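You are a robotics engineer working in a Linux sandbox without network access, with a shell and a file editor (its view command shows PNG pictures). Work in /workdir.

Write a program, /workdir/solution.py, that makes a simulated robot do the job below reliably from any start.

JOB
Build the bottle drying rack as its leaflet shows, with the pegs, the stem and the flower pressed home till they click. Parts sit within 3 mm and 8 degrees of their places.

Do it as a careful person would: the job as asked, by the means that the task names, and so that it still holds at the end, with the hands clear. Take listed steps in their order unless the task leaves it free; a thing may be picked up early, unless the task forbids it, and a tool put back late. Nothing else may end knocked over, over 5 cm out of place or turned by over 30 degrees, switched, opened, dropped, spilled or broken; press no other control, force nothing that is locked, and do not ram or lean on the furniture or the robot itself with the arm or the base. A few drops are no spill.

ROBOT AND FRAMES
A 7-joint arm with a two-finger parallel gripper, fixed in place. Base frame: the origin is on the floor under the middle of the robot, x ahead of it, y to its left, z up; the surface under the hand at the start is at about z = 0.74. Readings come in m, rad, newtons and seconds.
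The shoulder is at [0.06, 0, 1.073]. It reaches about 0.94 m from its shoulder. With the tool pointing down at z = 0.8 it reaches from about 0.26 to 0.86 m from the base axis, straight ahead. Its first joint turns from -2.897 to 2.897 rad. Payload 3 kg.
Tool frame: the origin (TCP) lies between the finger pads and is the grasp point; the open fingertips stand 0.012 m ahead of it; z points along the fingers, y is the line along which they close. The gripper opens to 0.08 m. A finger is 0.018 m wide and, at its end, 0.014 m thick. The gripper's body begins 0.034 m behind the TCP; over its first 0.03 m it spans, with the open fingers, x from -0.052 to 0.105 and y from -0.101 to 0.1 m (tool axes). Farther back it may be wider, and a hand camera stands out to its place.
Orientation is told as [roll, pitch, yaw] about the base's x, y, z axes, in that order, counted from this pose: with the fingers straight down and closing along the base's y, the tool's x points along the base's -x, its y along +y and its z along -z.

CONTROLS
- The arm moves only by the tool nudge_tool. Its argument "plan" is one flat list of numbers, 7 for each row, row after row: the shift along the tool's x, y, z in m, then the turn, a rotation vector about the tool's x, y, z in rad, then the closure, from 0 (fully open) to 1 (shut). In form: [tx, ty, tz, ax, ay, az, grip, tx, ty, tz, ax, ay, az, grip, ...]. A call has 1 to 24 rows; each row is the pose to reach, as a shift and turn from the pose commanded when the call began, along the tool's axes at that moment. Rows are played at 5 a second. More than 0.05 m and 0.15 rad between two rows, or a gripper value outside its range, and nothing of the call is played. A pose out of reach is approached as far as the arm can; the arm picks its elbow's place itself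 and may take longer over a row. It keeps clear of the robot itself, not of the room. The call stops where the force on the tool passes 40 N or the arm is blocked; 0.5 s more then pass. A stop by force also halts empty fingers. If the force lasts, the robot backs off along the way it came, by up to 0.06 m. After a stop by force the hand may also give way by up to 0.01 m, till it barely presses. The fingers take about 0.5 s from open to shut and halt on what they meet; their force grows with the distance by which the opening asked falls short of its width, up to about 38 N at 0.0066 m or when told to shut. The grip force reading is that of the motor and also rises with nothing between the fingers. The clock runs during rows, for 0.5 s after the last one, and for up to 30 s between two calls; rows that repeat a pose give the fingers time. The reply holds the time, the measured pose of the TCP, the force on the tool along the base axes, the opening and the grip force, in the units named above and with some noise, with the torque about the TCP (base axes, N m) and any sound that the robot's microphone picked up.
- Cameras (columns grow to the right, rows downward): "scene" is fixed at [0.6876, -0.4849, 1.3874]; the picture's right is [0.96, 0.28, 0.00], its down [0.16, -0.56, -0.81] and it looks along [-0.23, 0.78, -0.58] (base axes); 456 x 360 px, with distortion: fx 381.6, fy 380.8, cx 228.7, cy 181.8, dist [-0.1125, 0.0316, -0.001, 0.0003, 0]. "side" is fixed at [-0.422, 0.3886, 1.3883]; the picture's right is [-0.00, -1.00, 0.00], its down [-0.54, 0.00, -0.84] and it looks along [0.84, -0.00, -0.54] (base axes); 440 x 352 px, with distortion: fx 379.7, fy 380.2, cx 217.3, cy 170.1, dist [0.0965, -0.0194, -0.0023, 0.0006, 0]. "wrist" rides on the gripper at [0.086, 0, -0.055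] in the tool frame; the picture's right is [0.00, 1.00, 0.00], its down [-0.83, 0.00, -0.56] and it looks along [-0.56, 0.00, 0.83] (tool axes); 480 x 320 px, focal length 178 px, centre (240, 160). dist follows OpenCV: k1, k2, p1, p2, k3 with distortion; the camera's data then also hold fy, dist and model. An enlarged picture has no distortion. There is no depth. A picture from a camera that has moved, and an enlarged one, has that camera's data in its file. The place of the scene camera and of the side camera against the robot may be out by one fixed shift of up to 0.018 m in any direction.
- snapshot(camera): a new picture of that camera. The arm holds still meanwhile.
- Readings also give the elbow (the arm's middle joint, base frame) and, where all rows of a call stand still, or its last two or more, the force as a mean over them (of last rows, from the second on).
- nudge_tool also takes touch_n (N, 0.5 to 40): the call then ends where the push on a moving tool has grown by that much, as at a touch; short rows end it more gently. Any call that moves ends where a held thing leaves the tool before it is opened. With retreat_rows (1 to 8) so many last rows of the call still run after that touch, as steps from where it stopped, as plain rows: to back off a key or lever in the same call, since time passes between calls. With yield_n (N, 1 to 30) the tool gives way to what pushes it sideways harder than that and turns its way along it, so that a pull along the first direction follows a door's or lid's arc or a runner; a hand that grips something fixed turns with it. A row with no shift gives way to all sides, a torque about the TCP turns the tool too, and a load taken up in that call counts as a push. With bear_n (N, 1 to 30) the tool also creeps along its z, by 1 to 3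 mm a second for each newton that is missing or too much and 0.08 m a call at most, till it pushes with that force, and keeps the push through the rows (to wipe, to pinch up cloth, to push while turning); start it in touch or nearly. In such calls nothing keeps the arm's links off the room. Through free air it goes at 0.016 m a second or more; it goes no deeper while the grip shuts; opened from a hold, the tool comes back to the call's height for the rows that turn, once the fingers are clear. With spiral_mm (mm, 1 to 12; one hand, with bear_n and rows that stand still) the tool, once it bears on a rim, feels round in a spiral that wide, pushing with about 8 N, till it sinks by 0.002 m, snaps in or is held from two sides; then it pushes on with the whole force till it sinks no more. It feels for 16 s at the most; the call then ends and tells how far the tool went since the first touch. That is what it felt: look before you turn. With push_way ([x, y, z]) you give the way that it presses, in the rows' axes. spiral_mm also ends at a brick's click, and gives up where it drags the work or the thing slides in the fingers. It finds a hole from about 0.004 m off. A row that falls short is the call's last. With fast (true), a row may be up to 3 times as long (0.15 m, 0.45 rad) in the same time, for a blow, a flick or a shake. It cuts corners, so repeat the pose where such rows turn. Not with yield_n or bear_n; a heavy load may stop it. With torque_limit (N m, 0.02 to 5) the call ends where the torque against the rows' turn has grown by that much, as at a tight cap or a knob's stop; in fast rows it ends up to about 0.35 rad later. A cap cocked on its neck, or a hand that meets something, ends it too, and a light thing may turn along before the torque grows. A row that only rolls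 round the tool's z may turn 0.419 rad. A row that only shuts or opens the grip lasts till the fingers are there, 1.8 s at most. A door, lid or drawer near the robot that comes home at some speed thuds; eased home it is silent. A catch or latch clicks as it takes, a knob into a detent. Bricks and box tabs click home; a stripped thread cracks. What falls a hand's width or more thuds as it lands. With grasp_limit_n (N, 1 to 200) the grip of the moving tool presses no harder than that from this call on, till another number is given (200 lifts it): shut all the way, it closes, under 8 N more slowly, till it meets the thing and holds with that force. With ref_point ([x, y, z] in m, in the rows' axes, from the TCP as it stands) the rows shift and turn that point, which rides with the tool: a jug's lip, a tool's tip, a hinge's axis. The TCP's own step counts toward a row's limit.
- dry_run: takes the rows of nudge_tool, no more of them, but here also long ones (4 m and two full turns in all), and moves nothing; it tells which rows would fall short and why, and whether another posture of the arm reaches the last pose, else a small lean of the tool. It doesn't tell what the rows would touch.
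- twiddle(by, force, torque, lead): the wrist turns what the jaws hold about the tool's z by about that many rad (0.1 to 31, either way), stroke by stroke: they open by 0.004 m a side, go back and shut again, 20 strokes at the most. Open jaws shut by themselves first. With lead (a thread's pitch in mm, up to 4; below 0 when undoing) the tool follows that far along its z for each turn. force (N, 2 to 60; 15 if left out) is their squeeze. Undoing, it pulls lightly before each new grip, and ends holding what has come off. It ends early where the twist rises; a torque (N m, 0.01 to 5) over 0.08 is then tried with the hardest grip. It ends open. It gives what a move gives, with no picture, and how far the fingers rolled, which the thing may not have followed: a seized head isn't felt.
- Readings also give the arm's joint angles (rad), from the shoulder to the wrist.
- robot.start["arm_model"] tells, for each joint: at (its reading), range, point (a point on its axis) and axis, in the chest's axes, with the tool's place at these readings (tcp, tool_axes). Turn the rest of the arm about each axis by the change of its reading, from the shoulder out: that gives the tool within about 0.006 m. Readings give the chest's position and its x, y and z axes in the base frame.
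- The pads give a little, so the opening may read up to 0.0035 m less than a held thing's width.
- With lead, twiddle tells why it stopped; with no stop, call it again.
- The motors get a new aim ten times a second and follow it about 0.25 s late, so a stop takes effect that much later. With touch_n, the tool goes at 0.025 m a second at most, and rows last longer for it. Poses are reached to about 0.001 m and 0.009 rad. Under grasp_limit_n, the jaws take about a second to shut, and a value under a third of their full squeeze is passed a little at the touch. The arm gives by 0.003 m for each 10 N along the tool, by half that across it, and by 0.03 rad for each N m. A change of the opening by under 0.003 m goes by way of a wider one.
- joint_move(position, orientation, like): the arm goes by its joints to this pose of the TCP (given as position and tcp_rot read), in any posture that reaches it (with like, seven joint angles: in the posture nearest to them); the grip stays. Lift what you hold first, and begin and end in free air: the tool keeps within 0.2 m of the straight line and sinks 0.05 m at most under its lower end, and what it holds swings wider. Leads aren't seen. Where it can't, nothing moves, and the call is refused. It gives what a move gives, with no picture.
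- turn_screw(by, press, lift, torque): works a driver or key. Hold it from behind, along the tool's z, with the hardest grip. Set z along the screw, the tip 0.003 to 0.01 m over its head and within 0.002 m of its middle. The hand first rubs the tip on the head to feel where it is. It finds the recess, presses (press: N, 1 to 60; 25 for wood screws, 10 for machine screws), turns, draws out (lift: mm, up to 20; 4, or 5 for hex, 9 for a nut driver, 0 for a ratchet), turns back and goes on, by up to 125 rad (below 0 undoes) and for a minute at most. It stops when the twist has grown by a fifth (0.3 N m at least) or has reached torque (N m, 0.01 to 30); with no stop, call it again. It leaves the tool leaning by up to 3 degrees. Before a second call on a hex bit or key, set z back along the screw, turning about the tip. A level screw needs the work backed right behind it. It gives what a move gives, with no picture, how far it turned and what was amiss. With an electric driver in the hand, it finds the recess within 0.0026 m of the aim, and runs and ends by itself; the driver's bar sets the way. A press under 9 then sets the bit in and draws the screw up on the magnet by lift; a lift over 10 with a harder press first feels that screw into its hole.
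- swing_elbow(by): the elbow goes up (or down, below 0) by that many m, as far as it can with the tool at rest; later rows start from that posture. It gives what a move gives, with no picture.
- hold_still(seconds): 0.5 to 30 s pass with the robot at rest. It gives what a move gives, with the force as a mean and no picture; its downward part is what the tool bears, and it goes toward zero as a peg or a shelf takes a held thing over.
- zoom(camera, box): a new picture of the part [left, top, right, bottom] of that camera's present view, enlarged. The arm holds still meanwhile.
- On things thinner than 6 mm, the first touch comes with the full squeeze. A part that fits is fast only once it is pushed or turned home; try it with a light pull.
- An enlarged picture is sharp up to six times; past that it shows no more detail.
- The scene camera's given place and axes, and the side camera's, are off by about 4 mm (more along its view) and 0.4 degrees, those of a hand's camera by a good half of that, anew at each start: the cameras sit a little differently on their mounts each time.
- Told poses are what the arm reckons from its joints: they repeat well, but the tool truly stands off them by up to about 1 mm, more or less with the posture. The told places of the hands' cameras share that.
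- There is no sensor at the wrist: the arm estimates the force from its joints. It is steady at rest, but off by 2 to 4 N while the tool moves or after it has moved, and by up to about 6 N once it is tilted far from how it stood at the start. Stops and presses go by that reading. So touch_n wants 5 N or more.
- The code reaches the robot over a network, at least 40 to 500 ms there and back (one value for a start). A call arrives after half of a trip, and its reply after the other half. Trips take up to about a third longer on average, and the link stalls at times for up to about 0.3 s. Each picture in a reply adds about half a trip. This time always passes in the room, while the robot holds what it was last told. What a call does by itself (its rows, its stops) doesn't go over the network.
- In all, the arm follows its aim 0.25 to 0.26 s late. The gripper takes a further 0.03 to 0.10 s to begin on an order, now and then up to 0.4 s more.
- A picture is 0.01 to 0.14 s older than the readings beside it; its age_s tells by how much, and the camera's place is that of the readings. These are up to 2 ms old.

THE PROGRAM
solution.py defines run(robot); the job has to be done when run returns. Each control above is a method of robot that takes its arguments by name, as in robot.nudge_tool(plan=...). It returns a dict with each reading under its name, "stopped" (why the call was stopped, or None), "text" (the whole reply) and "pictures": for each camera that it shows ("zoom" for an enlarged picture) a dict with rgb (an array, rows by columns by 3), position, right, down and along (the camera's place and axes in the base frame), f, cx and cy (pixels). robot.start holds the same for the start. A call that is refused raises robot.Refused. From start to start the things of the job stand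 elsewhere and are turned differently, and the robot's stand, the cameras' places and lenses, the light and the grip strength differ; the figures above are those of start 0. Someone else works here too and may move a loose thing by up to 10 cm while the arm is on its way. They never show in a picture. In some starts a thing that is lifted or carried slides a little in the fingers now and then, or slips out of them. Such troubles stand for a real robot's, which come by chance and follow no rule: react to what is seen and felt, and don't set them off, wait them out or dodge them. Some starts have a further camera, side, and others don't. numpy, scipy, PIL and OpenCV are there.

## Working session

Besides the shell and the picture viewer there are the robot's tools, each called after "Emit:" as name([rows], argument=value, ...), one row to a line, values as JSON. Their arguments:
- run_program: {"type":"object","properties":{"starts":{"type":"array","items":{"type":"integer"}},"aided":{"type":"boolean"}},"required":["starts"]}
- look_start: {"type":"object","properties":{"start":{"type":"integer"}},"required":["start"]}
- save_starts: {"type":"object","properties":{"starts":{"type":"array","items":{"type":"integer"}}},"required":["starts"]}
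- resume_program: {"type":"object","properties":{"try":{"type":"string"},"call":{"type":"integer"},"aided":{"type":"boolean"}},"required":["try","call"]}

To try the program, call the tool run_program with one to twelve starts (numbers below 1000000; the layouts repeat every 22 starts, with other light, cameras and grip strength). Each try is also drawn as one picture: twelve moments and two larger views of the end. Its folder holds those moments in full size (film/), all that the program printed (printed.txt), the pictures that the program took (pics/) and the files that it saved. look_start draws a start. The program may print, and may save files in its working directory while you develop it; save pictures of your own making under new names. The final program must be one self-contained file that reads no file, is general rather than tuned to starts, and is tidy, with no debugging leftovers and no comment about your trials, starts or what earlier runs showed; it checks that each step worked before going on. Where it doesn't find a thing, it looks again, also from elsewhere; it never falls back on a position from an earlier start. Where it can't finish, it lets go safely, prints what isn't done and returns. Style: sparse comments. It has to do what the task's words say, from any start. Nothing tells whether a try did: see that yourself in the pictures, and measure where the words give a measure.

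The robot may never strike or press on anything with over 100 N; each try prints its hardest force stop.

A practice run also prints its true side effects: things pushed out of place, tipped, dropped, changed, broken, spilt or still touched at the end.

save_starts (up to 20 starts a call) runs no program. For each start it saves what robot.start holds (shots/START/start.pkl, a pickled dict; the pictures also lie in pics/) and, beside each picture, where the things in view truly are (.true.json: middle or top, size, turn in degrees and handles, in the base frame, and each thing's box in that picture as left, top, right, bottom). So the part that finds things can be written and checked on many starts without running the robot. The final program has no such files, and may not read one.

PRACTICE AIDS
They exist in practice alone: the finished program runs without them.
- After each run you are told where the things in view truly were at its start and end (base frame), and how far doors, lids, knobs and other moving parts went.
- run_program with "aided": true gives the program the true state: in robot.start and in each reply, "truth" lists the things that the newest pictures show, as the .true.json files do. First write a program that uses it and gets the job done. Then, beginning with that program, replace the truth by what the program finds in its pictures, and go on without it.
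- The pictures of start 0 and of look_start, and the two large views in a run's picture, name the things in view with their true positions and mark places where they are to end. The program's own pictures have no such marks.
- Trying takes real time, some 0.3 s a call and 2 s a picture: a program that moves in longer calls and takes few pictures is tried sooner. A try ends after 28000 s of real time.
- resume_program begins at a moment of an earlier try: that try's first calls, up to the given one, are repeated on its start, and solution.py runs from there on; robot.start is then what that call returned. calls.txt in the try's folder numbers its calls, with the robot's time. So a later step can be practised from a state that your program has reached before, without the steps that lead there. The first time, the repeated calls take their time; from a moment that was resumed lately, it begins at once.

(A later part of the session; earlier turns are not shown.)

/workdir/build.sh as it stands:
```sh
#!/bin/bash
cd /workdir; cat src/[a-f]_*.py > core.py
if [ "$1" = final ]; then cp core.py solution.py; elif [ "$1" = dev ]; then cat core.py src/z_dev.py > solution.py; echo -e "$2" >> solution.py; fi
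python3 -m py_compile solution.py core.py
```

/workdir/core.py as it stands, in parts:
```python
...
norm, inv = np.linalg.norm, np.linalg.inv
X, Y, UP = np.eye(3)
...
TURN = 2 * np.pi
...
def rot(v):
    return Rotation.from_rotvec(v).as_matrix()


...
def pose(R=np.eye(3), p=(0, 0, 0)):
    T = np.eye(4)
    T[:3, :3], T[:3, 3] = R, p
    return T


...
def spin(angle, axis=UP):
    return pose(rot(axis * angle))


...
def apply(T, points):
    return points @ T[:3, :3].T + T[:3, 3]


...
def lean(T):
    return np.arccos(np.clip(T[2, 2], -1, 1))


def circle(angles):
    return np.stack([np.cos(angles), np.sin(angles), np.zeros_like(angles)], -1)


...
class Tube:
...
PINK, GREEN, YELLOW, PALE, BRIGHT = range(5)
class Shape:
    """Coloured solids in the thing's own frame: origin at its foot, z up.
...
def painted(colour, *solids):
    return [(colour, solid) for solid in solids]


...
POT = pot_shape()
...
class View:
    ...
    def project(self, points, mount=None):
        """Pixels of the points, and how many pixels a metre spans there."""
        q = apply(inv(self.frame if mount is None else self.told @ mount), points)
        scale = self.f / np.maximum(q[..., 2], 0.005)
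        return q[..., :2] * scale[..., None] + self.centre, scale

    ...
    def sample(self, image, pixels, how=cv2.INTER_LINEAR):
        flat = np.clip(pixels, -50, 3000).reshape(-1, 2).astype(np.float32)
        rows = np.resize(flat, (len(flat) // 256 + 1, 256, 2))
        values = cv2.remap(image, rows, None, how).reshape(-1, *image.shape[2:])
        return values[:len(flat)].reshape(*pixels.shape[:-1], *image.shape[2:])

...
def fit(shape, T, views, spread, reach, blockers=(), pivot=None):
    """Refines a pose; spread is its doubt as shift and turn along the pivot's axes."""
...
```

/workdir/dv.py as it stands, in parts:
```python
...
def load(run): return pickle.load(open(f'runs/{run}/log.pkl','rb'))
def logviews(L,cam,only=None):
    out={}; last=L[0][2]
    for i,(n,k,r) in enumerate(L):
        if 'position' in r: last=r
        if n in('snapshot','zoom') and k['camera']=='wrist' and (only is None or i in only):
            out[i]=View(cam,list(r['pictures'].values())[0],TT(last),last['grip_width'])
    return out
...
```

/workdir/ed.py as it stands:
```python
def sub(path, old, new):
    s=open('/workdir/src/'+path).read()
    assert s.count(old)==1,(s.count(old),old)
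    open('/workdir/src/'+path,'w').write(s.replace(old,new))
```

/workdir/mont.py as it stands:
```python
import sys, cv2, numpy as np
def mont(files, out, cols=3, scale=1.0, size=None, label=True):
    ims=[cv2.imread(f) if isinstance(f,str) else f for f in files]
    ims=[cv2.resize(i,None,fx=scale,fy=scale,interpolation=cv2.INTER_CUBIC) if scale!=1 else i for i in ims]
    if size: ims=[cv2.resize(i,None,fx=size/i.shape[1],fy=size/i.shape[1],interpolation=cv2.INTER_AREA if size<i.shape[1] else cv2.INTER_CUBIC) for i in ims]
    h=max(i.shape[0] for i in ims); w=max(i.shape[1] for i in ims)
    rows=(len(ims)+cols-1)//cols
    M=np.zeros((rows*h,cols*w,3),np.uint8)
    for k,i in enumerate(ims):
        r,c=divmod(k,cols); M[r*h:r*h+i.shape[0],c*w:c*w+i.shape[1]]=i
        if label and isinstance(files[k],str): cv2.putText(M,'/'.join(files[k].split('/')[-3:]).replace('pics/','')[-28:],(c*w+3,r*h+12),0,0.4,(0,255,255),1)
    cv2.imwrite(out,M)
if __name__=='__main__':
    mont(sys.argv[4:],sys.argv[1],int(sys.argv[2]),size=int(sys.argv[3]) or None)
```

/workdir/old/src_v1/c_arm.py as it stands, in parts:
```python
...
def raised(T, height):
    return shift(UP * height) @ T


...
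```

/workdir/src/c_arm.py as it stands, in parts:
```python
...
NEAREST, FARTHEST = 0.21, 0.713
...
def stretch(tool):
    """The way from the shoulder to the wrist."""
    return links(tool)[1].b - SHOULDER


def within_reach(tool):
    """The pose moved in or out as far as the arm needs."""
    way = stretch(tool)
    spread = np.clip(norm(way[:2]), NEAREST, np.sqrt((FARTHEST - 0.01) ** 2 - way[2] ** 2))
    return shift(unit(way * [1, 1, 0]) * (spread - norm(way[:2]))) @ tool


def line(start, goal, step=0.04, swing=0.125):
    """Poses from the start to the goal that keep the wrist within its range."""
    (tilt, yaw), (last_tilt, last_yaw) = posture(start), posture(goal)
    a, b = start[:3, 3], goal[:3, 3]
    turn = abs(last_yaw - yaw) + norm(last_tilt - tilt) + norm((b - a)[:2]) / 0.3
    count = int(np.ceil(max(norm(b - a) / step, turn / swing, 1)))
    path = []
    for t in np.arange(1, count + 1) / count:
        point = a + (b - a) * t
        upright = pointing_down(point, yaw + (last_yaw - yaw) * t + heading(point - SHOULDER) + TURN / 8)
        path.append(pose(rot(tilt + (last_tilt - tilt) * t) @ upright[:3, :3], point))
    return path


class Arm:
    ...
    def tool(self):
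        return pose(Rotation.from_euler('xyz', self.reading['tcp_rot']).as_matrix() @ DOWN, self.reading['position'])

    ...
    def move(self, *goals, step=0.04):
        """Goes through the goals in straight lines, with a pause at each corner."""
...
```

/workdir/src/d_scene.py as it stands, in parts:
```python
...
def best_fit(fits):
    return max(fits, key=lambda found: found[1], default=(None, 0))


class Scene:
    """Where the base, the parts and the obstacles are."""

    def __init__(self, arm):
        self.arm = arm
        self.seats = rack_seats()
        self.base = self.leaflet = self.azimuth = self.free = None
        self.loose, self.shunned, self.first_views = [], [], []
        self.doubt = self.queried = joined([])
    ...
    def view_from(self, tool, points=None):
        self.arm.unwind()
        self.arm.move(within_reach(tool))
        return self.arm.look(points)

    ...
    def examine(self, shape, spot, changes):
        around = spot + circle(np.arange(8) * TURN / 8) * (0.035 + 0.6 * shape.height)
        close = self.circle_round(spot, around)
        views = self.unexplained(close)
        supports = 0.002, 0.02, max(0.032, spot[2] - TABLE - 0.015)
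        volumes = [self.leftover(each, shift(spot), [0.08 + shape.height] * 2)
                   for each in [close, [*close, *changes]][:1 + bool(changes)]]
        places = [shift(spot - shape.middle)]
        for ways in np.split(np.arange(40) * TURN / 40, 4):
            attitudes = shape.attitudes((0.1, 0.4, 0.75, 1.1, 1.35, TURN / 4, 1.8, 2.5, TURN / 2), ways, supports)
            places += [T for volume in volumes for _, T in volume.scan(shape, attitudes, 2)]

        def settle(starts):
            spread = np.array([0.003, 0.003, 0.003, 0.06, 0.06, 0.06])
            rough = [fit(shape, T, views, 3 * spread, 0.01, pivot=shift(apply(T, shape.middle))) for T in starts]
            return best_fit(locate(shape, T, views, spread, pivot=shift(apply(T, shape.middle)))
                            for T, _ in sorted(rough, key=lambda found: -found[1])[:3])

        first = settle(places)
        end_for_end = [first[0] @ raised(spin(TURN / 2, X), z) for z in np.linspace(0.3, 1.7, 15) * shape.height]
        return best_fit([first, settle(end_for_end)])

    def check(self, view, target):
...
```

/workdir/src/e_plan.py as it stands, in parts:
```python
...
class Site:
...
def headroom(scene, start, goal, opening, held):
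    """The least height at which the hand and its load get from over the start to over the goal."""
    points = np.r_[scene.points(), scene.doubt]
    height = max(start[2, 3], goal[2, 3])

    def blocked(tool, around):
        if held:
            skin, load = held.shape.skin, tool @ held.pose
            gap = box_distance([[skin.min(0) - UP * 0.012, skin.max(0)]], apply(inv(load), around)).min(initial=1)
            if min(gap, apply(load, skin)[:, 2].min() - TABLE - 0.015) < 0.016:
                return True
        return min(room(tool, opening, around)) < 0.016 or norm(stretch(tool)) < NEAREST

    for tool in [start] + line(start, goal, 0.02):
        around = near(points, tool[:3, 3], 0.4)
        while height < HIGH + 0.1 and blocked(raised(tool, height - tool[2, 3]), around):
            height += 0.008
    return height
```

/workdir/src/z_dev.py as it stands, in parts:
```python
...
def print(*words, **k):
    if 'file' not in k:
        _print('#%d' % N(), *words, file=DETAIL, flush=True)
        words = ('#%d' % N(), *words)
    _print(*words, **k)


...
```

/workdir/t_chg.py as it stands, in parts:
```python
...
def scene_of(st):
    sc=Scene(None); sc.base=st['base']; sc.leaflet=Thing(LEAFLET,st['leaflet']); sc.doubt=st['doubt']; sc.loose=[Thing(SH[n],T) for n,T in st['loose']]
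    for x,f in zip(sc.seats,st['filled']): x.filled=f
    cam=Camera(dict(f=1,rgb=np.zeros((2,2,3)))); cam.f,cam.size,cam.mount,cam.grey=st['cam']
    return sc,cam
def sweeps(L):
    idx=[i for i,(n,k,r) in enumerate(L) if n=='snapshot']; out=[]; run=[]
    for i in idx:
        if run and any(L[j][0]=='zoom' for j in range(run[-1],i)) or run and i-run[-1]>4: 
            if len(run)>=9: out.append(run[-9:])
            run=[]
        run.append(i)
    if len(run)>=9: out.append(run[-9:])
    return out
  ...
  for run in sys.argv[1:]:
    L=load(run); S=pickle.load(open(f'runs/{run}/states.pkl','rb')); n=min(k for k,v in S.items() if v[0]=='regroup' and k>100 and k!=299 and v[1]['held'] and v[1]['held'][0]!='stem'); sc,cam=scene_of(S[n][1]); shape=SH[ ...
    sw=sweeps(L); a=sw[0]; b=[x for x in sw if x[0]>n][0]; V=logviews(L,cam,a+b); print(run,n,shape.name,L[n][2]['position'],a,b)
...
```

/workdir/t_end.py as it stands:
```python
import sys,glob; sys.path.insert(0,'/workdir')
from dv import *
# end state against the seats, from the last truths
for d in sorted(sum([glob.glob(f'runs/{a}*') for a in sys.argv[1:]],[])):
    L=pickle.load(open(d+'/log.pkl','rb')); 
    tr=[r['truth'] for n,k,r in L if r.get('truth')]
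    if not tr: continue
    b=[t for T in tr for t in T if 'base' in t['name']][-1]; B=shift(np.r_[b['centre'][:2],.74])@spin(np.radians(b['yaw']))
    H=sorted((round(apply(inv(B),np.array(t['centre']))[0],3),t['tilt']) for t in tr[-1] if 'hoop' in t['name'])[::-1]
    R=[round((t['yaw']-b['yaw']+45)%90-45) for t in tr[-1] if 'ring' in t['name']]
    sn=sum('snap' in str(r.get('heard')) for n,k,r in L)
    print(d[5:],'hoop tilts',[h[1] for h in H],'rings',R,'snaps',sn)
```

View /workdir/v/a.png

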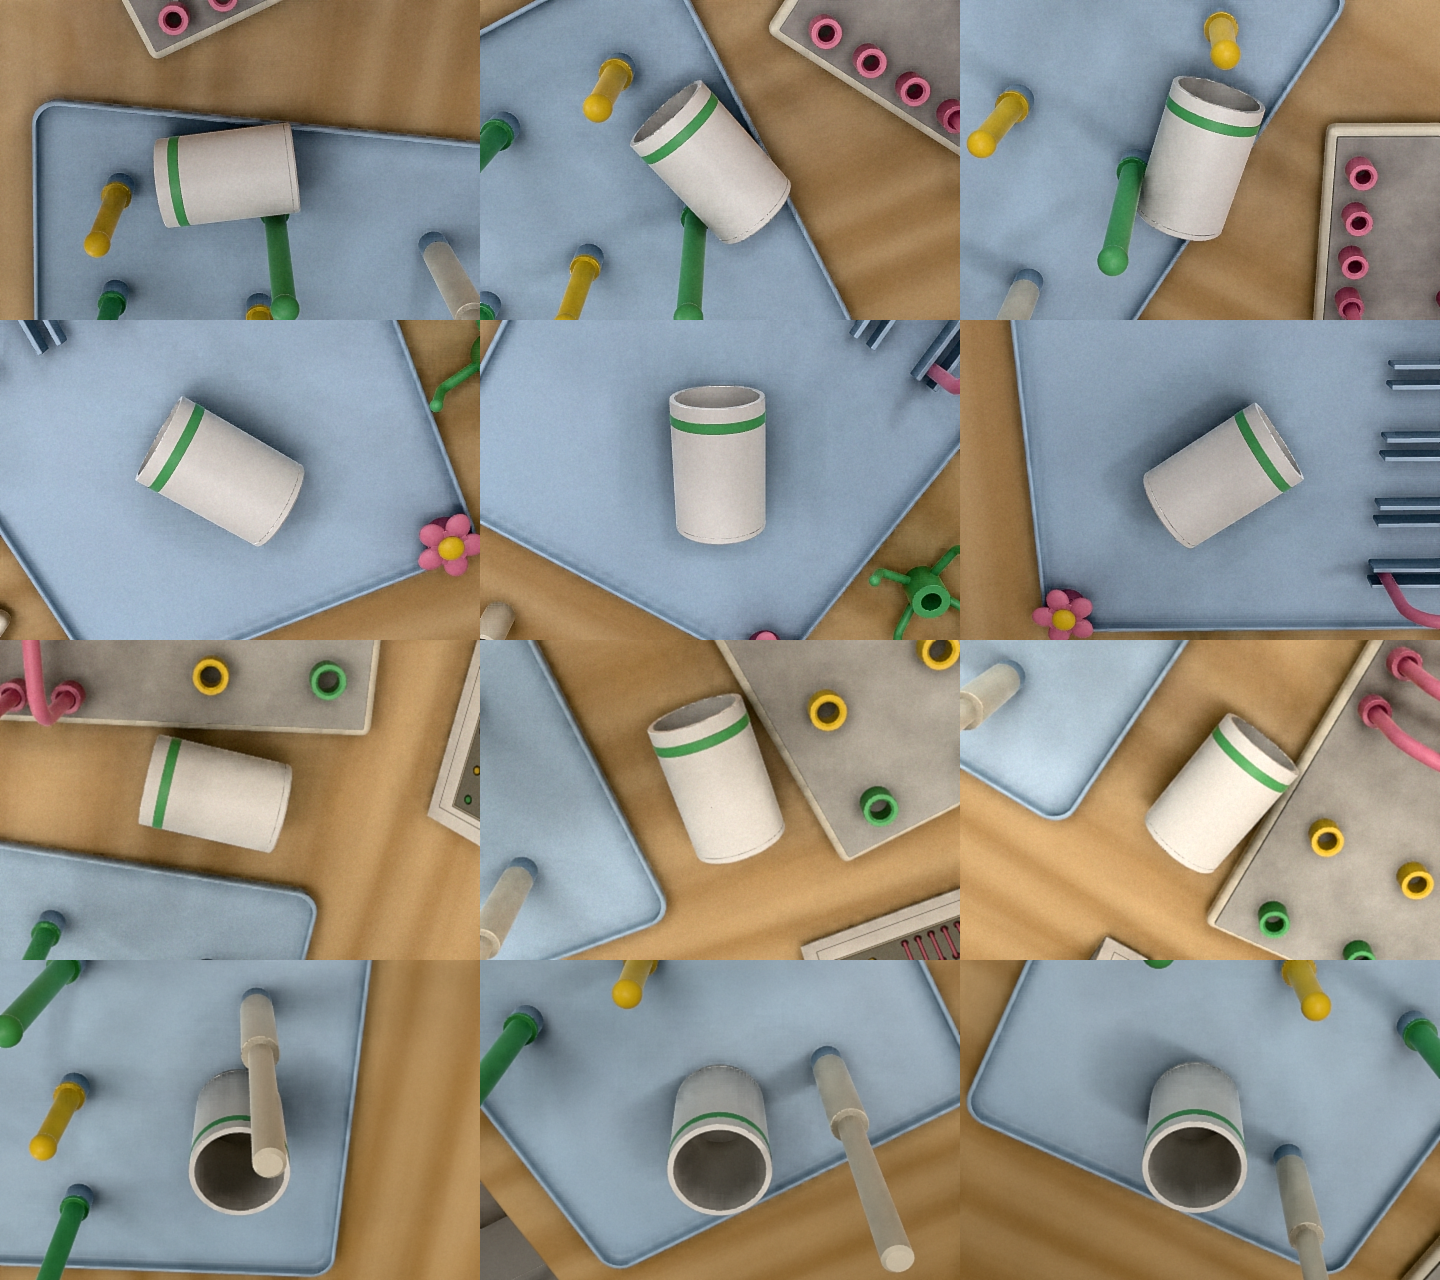

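```bash
cd /workdir && python3 - <<'E'
from ed import sub
sub('c_arm.py','''def within_reach(tool):
    """The pose moved in or out as far as the arm needs."""
    way = stretch(tool)
    spread = np.clip(norm(way[:2]), NEAREST, np.sqrt((FARTHEST - 0.01) ** 2 - way[2] ** 2))
''','''def within_reach(tool, nearest=0., farthest=FARTHEST + 0.003):
    """The pose moved in or out as far as the arm needs."""
    way = stretch(tool)
    spread = np.clip(norm(way[:2]), nearest, np.sqrt(farthest ** 2 - way[2] ** 2))
''')
sub('c_arm.py','''        path.append(pose(rot(tilt + (last_tilt - tilt) * t) @ upright[:3, :3], point))''','''        path.append(within_reach(pose(rot(tilt + (last_tilt - tilt) * t) @ upright[:3, :3], point)))''')
sub('c_arm.py','''that keep the wrist within its range."""''','''that keep the arm and the wrist within their range."""''')
sub('d_scene.py','''self.arm.move(within_reach(tool))''','''self.arm.move(within_reach(tool, NEAREST, FARTHEST - 0.01))''')
sub('e_plan.py','''blocked(raised(tool, height - tool[2, 3]), around)''','''blocked(within_reach(raised(tool, height - tool[2, 3])), around)''')
sub('d_scene.py','''        return best_fit([first, settle(end_for_end)])
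''','''        T, quality = best_fit([first, settle(end_for_end)])
        return right_way_up(T, close) if shape is POT else T, quality
''')
sub('d_scene.py','''class Scene:''','''def right_way_up(pot, views):
    """The pot's open end is the one with the green band."""
    band = circle(np.arange(40) * TURN / 40) * 0.027 + UP * 0.068

    def green(T):
        return sum(view.sample(view.colours[..., GREEN], view.project(apply(T, band))[0]).sum() for view in views)

    return max(pot, pot @ raised(spin(TURN / 2, X), POT.height), key=green)


class Scene:''')
E
./build.sh; grep -v "fit[0-9]" runs/028_start79/detail.txt | grep -A9 "install short" | cut -c1-200;  grep -h "after\|pressed" runs/028*/detail.txt | awk '{print $2,$3}' | sort | uniq -c | sort -k2,2 -k3,3g | awk '{printf "%s:%s(%s) ",$2,$3,$1}'
```

```text
#172 STATE install short peg
#178      t=317.1 nudge_tool stopped in row 10: touch; the commanded pose now lies on the row's line, as far along as t | heard snap [0.5043, 0.2696, 0.8274] [2.8, 2.1, -7.5] 0.0115
#178    entered 0.0023 of 0.012 True [2.8, 2.1, -7.5]
#179    after 0.002 [-0.2, 0.4, 2.7]
#181 STATE pick short peg
#181 short peg at [0.6371 0.0217 0.7445] lean 0 wrist 0.78 tilt 0.01 stretch 0.492 room [0.0434 0.0198] grasp [0.    0.    0.065] 0.00 later 0.06 2.6s
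#189 STATE install short peg
#196      t=354.4 nudge_tool stopped in row 12: touch; the commanded pose now lies on the row's line, as far along as t | heard snap [0.4535, 0.3094, 0.8264] [-1.4, 0.3, -0.6] 0.0114
#196    entered 0.0002 of 0.012 True [-1.4, 0.3, -0.6]
#197      t=356.1 nudge_tool stopped in row 5: touch; the commanded pose now lies on the row's line, as far along as th | heard None [0.4535, 0.3094, 0.8264] [-0.1, 0.8, -0.1] 0.0114
#197    after 0.0002 [-0.1, 0.8, -0.1]
#199 STATE pick short peg
#199 short peg at [ 0.6228 -0.1058  0.7447] lean 0 wrist -0.91 tilt 0.15 stretch 0.460 room [0.0503 0.0107] grasp [0.    0.    0.065] 0.03 later 0.09 4.4s
#207 STATE install short peg
#214      t=393.0 nudge_tool stopped in row 10: touch; the commanded pose now lies on the row's line, as far along as t | heard None [0.4006, 0.3482, 0.8281] [0.2, 0.5, -5.1] 0.0114
#214    entered 0.0026 of 0.012 False [0.2, 0.5, -5.1]
#215      t=394.7 nudge_tool  | heard snap [0.4011, 0.3491, 0.826] [-3.2, -1.6, 12.8] 0.0114
#215    pressed 0.0006 True [-3.2, -1.6, 12.8]
#218 STATE pick tall peg
#218 tall peg at [0.5803 0.0782 0.7446] lean 0 wrist -0.38 tilt 0.00 stretch 0.439 room [0.0848 0.0547] grasp [0.   0.   0.11] 0.00 later 0.00 0.5s
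#227 STATE install tall peg
#233      t=425.3 nudge_tool stopped in row 10: touch; the commanded pose now lies on the row's line, as far along as t | heard None [0.5439, 0.3213, 0.8737] [-1.0, 2.0, -3.9] 0.0113
#233    entered 0.0026 of 0.012 False [-1.0, 2.0, -3.9]
after:-0.0018(1) after:-0.0016(1) after:-0.0013(1) after:-0.001(1) after:-0.0008(2) after:-0.0004(1) after:-0.0002(1) after:-0.0(1) after:0.0001(2) after:0.0002(1) after:0.0003(2) after:0.0004(1) after:0.0005(2) after:0.0007(2) after:0.0008(2) after:0.0012(1) after:0.002(1) after:0.0024(1) after:0.0041(1) after:0.0048(1) after:0.0051(1) after:0.0055(1) after:0.0057(1) after:0.0062(1) pressed:-0.0009(2) pressed:-0.0008(1) pressed:-0.0006(1) pressed:-0.0005(2) pressed:-0.0003(1) pressed:-0.0001(4) pressed:-0.0(1) pressed:0.0001(1) pressed:0.0002(2) pressed:0.0003(3) pressed:0.0004(1) pressed:0.0006(1) pressed:0.0008(3) pressed:0.0012(1) pressed:0.0014(1) pressed:0.0043(1) 
```

```bash
cd /workdir && for r in runs/028_start{77,78,79,84,86,87}; do grep -v "fit[0-9]" $r/detail.txt | awk '/STATE install/{n=$4} /entered|pressed|after|spiral/{ if (n=="flower"||n=="stem") printf "%s %s %s %s %s| ", n,$2,$3,$(NF-3),$NF} END{print ""}'; done; python3 t_end.py 028
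```

```text
stem entered 0.0051 True -0.7]| stem after 0.0051 0.0051 -3.3]| flower entered -0.0018 True -3.7]| flower after -0.0018 -0.0018 -2.6]| 
stem entered 0.0048 True 1.7]| stem after 0.0048 0.0048 1.2]| flower entered -0.0008 True 0.8]| flower after -0.0008 -0.0008 0.1]| 
stem entered 0.0055 True -4.2]| stem after 0.0055 0.0055 -1.3]| flower entered 0.0003 True -0.5]| flower after 0.0003 0.0003 -0.6]| 
stem entered 0.0024 True -0.6]| stem after 0.0024 0.0024 6.8]| flower entered -0.0013 True -0.4]| flower after -0.0013 -0.0013 7.7]| 
stem entered 0.0057 True 0.6]| stem after 0.0057 0.0057 1.9]| flower entered -0.0007 True 2.5]| flower after -0.0008 -0.0008 1.3]| 
stem entered 0.0062 True 1.9]| stem after 0.0062 0.0062 3.3]| flower entered -0.0014 True -1.8]| flower after -0.0016 -0.0016 0.3]| 
028_start68 hoop tilts [0, 0, 1, 0, 1] rings [-15, 28] snaps 0
028_start76 hoop tilts [0, 0, 0, 0, 0] rings [-38, -44] snaps 0
028_start77 hoop tilts [1, 1, 1, 1, 1] rings [0, 1] snaps 8
028_start78 hoop tilts [3, 0, 0, 2, 1] rings [0, 0] snaps 8
028_start79 hoop tilts [2, 0, 1, 2, 0] rings [0, 0] snaps 8
028_start84 hoop tilts [0, 0, 0, 0, 0] rings [-2, -1] snaps 8
028_start86 hoop tilts [0, 1, 1, 0, 1] rings [-1, 0] snaps 8
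028_start87 hoop tilts [1, 2, 0, 1, 1] rings [-1, 0] snaps 8
```

View /workdir/runs/028_start79/film.png

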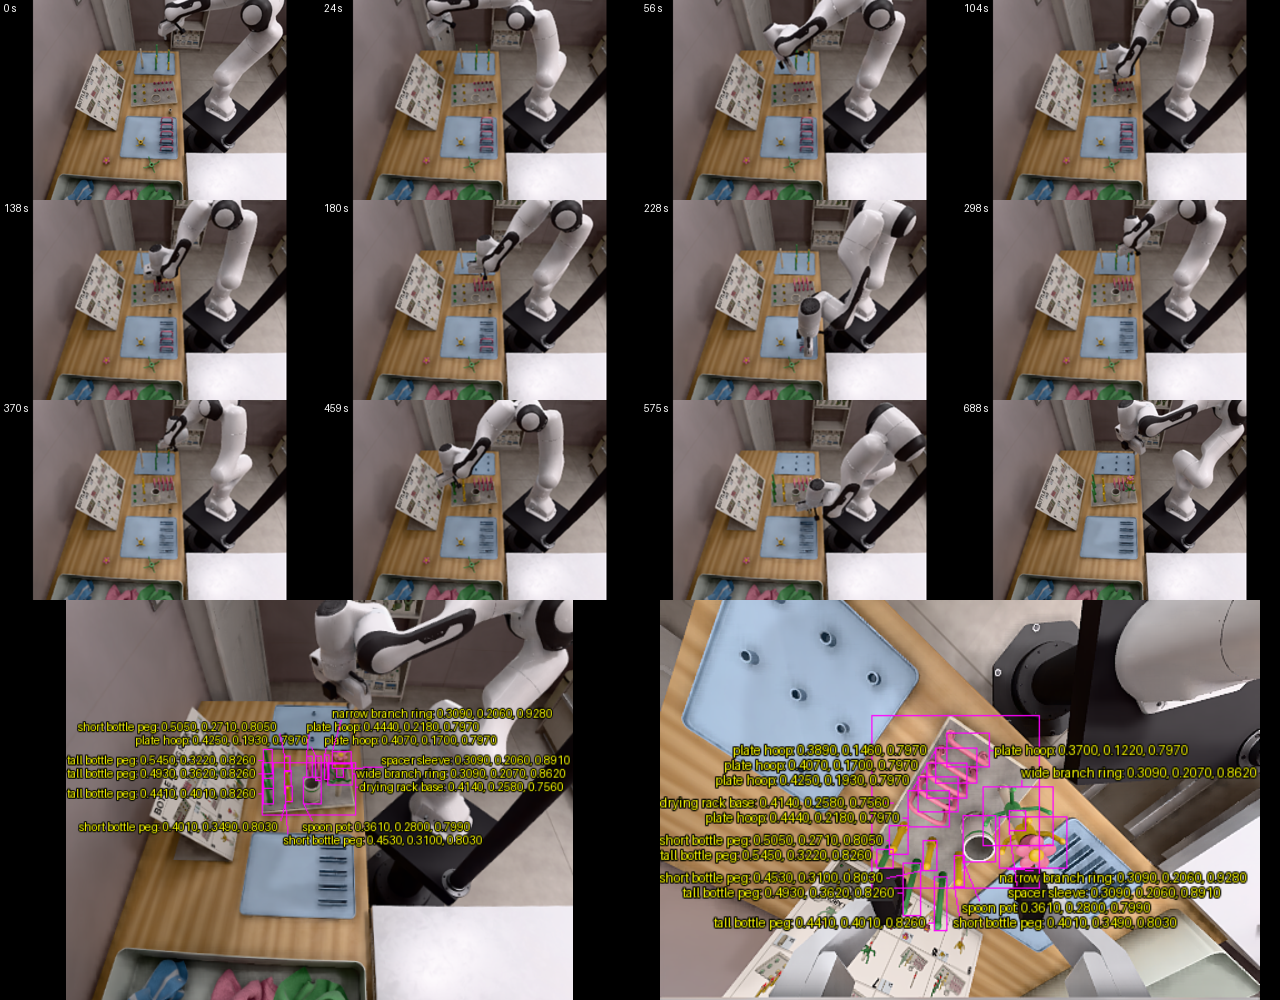

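```bash
cd /workdir && grep "fit[0-9]* stem" runs/028_start77/detail.txt | head -9 | cut -c1-150; f=$(grep "fit[0-9]* stem" runs/028_start77/detail.txt | head -9 | awk '{print "runs/028_start77/fits/" substr($2,4) ".jpg"}'); python3 mont.py v/a.png 2 900 $(echo $f | cut -d' ' -f1,2,5,8)
```

```text
#273      fit104 stem q 0.69 reach 0.003 d(tool) [ 0.2  0.7 -0.6] mm rot [-0.1  0.1 -0. ] deg z 0.7464
#275      fit105 stem q 0.75 reach 0.003 d(tool) [ 1.4  0.6 -2.6] mm rot [-0.1 -0.2 -0. ] deg z 0.7492
#275      fit106 stem q 0.72 reach 0.003 d(tool) [ 0.2 -0.2 -0.6] mm rot [ 0.1 -0.1  0. ] deg z 0.7498
#281      fit108 stem q 0.58 reach 0.003 d(tool) [-0.6 -0.5 -0.5] mm rot [ 0.2 -0.8  0.1] deg z 0.8131
#281      fit109 stem q 0.59 reach 0.007 d(tool) [-0.5 -0.5 -1.9] mm rot [ 0.2 -0.5  0.2] deg z 0.8145
#281      fit110 stem q 0.58 reach 0.003 d(tool) [ 0.   0.  -0.1] mm rot [ 0. -0.  0.] deg z 0.8146
#281      fit111 stem q 0.59 reach 0.014 d(tool) [ 0.  -0.5 -2.3] mm rot [ 0.1 -0.6  0.9] deg z 0.8150
#281      fit112 stem q 0.59 reach 0.003 d(tool) [0. 0. 0.] mm rot [0. 0. 0.] deg z 0.8150
#281      fit113 stem q 0.59 reach 0.024 d(tool) [-1.7 -0.6  1. ] mm rot [ 0.  -0.6  1. ] deg z 0.8115
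```

View /workdir/v/a.png

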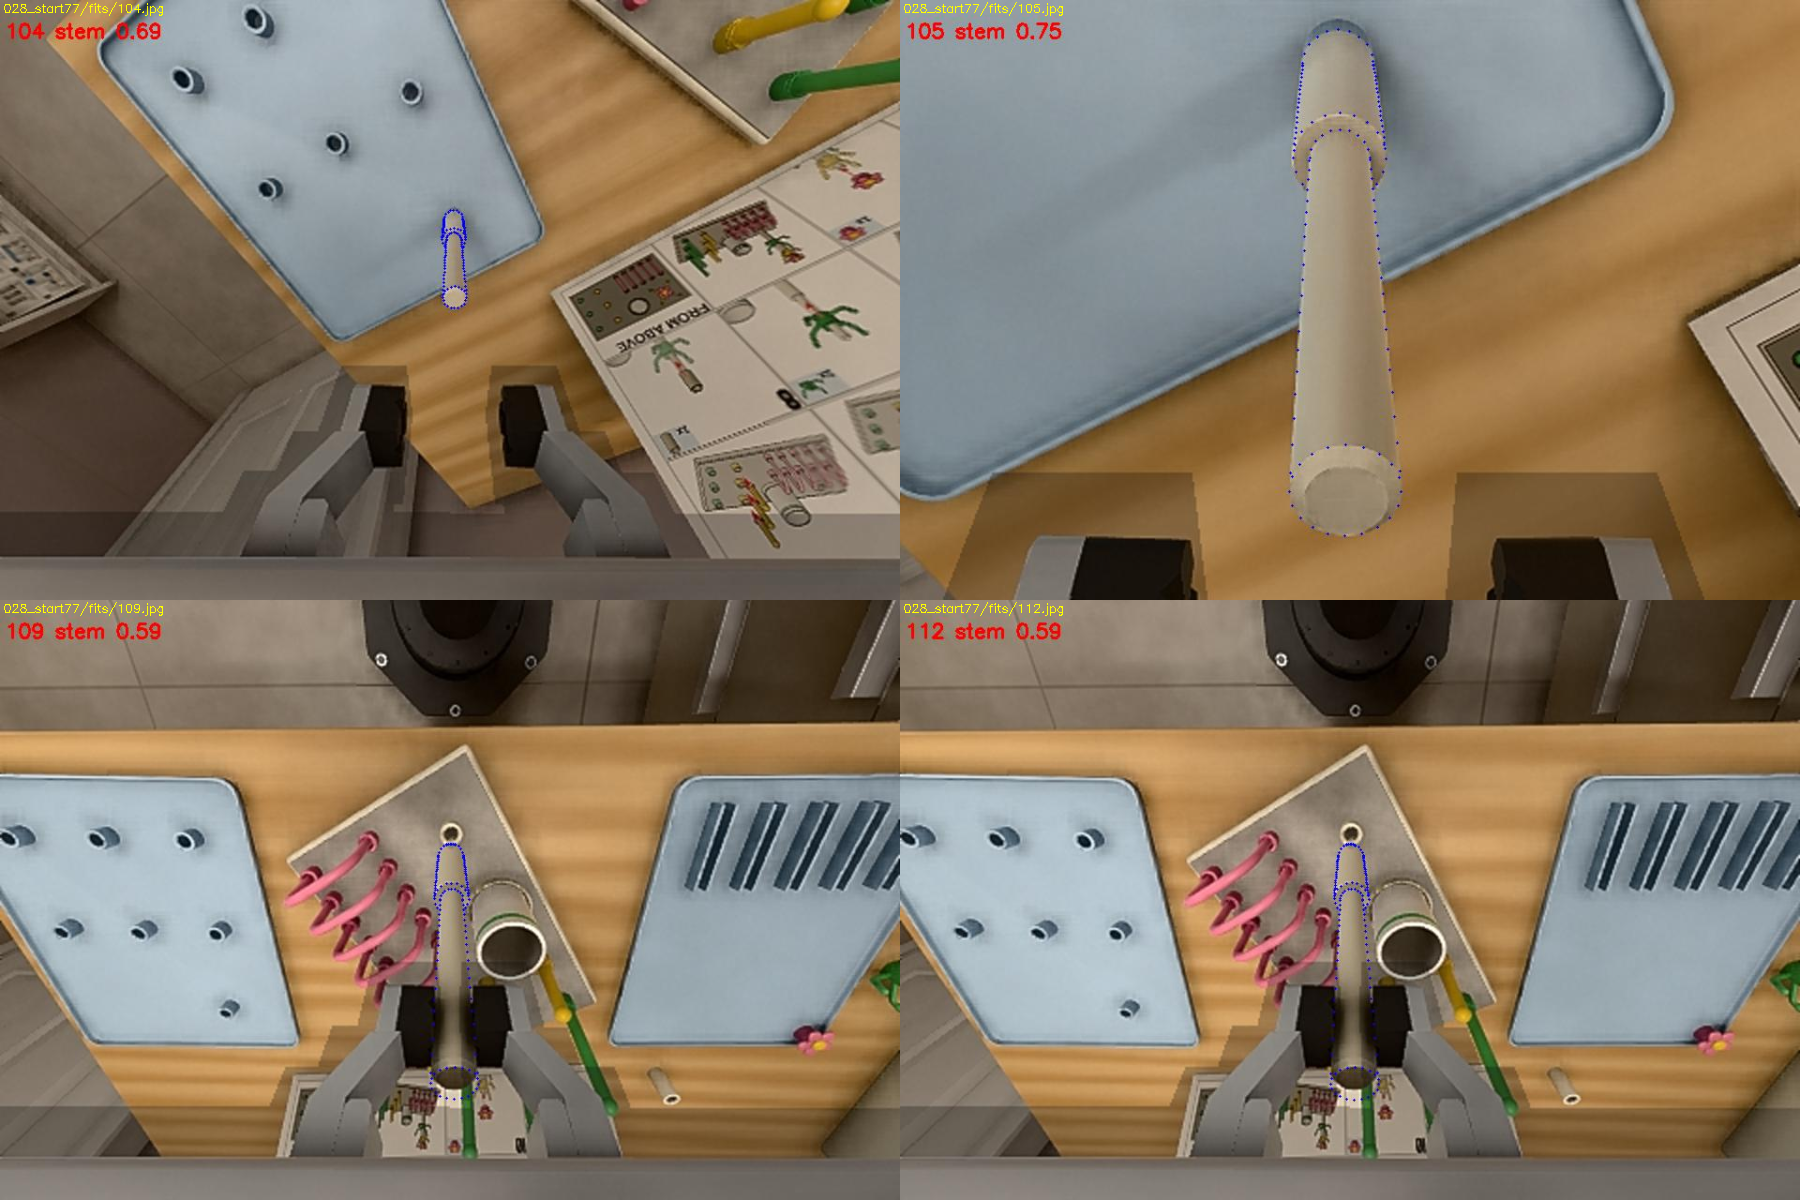

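```bash
cd /workdir && cat > t_stem2.py <<'E'
from t_chg import *
D=[]
for run in ['028_start%d'%s for s in (77,78,79,84,86,87)]+['026_start36','026_start39']:
    L=load(run); S=pickle.load(open(f'runs/{run}/states.pkl','rb')); ks=sorted(S)
    n=[k for k in ks if S[k][0]=='install' and S[k][1]['held'][0]=='stem'][0]; st=S[n][1]; sc,cam=scene_of(st)
    p=ks[ks.index(n)-1]; idx=[i for i in range(p,n) if L[i][0] in('snapshot','zoom')]; V=logviews(L,cam,idx)
    T=st['held'][3].copy(); T[2,3]=.7445; T[:3,:3]=np.eye(3); D.append((T,list(V.values())))
for r,top,ch,R,sh in [(5.8,188,0,9,84),(6,188,0,9,84),(6,187,0,9,84),(6,186,2,9,84),(6,187,2,9,84),(6,188,2,9,84),(6,187,2,9,83),(6,187,2,9,82),(6,187,2,9.2,84),(6.1,187,2,9,84)]:
    r,top,ch,R,sh=np.array([r,top,ch,R,sh])/1e3
    s=Shape('stem',painted(PALE,Tube(0,.012,.0055),Tube(.012,sh,R),Tube(sh,top,r),*[Tube(top,top+ch,.0046)]*int(ch>0)),0,(.018,.018,.189)); out=[]
    for T,V in D:
        for vs in (V[:1],V[1:],V): T,q=fit(s,T,vs,np.array([.002,.002,.0015,.03,.03,0]),.003)
        out.append((T[2,3]*1e3-744.5,q,np.degrees(lean(T))))
    print(r,top,ch,R,sh,np.mean(out,0).round(2),np.std(out,0).round(2))
E
python3 t_stem2.py
```

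```text
0.0058 0.188 0.0 0.009 0.084 [2.79 0.65 0.43] [2.01 0.08 0.24]
0.006 0.188 0.0 0.009 0.084 [2.2  0.68 0.5 ] [0.35 0.04 0.53]
0.006 0.187 0.0 0.009 0.084 [2.37 0.66 0.61] [1.23 0.08 0.52]
0.006 0.186 0.002 0.009 0.084 [3.14 0.63 0.66] [0.77 0.06 0.44]
0.006 0.187 0.002 0.009 0.084 [2.33 0.63 0.81] [0.37 0.04 0.6 ]
0.006 0.188 0.002 0.009 0.084 [1.34 0.62 0.92] [0.46 0.05 0.67]
0.006 0.187 0.002 0.009 0.083 [2.32 0.63 0.68] [0.54 0.04 0.58]
0.006 0.187 0.002 0.009 0.082 [2.35 0.61 1.01] [0.44 0.04 0.68]
0.006 0.187 0.002 0.0092 0.084 [2.53 0.66 0.42] [0.37 0.04 0.42]
0.0060999999999999995 0.187 0.002 0.009 0.084 [1.66 0.63 0.8 ] [0.32 0.04 0.56]
```

```bash
cd /workdir && sed -i 's/^for r,top,ch,R,sh in .*/for r,top,ch,R,sh in [(6,189,0,9,84),(6,190,0,9,84),(6,190,0,9,85),(6,189,1.5,9,84),(6,190,1.5,9,84),(6,190,0,9.2,84),(6,191,0,9,84),(6.1,189,0,9,84)]:/' t_stem2.py && python3 t_stem2.py; sed -i 's/^TOP=.*/TOP=Shape("stem", painted(PALE, Tube(0.084, 0.19, 0.006)),0,(0.018,0.018,0.189))/; s/^TOP3=.*/TOP3=Shape("stem", painted(PALE, Tube(0.084, 0.188, 0.006)),0,(0.018,0.018,0.189))/' t_stem.py; python3 t_stem.py 028_start{77,78,79,84,86,87} | tail -27
```

```text
0.006 0.189 0.0 0.009 0.084 [1.35 0.66 0.89] [0.33 0.05 0.5 ]
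0.006 0.19 0.0 0.009 0.084 [0.51 0.65 0.81] [0.34 0.05 0.44]
0.006 0.19 0.0 0.009 0.085 [0.41 0.65 1.05] [0.39 0.05 0.48]
0.006 0.189 0.0015 0.009 0.084 [0.9  0.61 1.17] [0.31 0.04 0.59]
0.006 0.19 0.0015 0.009 0.084 [-0.03  0.61  1.12] [0.29 0.04 0.55]
0.006 0.19 0.0 0.0092 0.084 [0.4  0.67 0.73] [0.42 0.05 0.42]
0.006 0.191 0.0 0.009 0.084 [-0.53  0.64  1.06] [0.35 0.05 0.42]
0.0060999999999999995 0.189 0.0 0.009 0.084 [0.54 0.64 1.23] [0.38 0.05 0.58]
028_start77 297 wide r [ 1.8 -3.9  0.6  1.7 -4.1  0.7  1.8 -4.   0.6  1.5 -4.1  0.7]
028_start77 318 sleeve [ 0.4 -3.9  0.6  2.1 -4.3  0.7  0.4 -3.9  0.6  0.5 -4.2  0.7]
028_start77 339 narrow [-1.1 -4.   0.6 -2.2 -4.3  0.6 -1.1 -4.   0.6 -1.2 -4.2  0.6]
028_start77 361 flower [1.9 4.2 0.5 2.6 4.  0.4 1.9 4.1 0.4 1.8 4.  0.4]
028_start78 302 wide r [-2.6 -0.8  0.7 -2.1 -0.8  0.7 -2.6 -0.8  0.7 -2.9 -0.8  0.8]
028_start78 320 sleeve [-2.4 -0.9  0.6 -1.4 -1.   0.7 -2.6 -0.8  0.6 -2.7 -1.   0.6]
028_start78 338 narrow [-2.4 -0.8  0.7 -1.5 -0.9  0.7 -2.6 -0.8  0.7 -2.8 -0.9  0.7]
028_start78 356 flower [-2.5 -1.2  0.6 -1.3 -1.1  0.5 -2.6 -1.1  0.5 -2.8 -1.1  0.5]
028_start79 299 wide r [-1.2 -0.5  0.5 -1.6 -0.5  0.7 -2.3 -0.4  0.6 -2.9 -0.5  0.7]
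028_start79 319 sleeve [-3.1 -0.3  0.6 -1.7 -0.5  0.7 -3.1 -0.3  0.6 -3.2 -0.4  0.7]
028_start79 340 narrow [-1.   1.6  0.6 -0.3  1.6  0.7 -1.1  1.7  0.7 -1.4  1.6  0.7]
028_start79 359 flower [1.2 0.2 0.7 3.1 0.  0.7 1.2 0.2 0.7 1.1 0.1 0.7]
028_start84 298 wide r [-1.4 -2.6  0.7 -0.7 -2.6  0.7 -1.3 -2.6  0.7 -1.7 -2.6  0.7]
028_start84 317 sleeve [-1.2 -2.4  0.7 -0.8 -2.3  0.7 -1.6 -2.3  0.7 -1.9 -2.3  0.7]
028_start84 335 narrow [-1.4 -2.4  0.7  0.3 -2.4  0.7 -1.5 -2.4  0.7 -1.6 -2.4  0.7]
028_start84 355 flower [-0.9 -2.8  0.6  0.5 -2.7  0.6 -1.  -2.7  0.6 -1.1 -2.7  0.6]
028_start86 295 wide r [-0.5 -2.3  0.6 -3.2 -2.3  0.7 -0.9 -2.3  0.6 -1.4 -2.3  0.6]
028_start86 314 sleeve [-3.5 -1.9  0.5 -2.9 -1.8  0.6 -3.6 -1.9  0.6 -3.9 -1.8  0.6]
028_start86 334 narrow [-4.3  0.5  0.6 -2.6  0.4  0.6 -4.3  0.5  0.6 -4.3  0.4  0.6]
028_start86 354 flower [-3.4 -2.4  0.5 -3.4 -2.7  0.3 -3.  -2.4  0.3 -3.1 -2.6  0.4]
028_start87 299 wide r [-0.7 -1.6  0.7  1.  -1.5  0.7 -0.7 -1.6  0.7 -0.8 -1.5  0.7]
028_start87 317 sleeve [ 0.2 -1.6  0.6  1.4 -1.3  0.7  0.2 -1.5  0.6  0.1 -1.4  0.7]
028_start87 335 narrow [-0.2 -1.4  0.6  0.8 -1.2  0.6 -0.3 -1.3  0.6 -0.5 -1.2  0.6]
028_start87 353 flower [-0.  -1.4  0.6  1.6 -1.3  0.6 -0.1 -1.3  0.6 -0.1 -1.3  0.6]
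[-1.18 -1.35  0.62 -0.44 -1.4   0.63 -1.27 -1.34  0.61 -1.48 -1.39  0.64]
[1.6  1.78 0.06 1.87 1.81 0.09 1.61 1.78 0.09 1.63 1.8  0.09]
[4.26 4.21 0.73 3.39 4.31 0.74 4.26 4.08 0.75 4.31 4.24 0.77]
```

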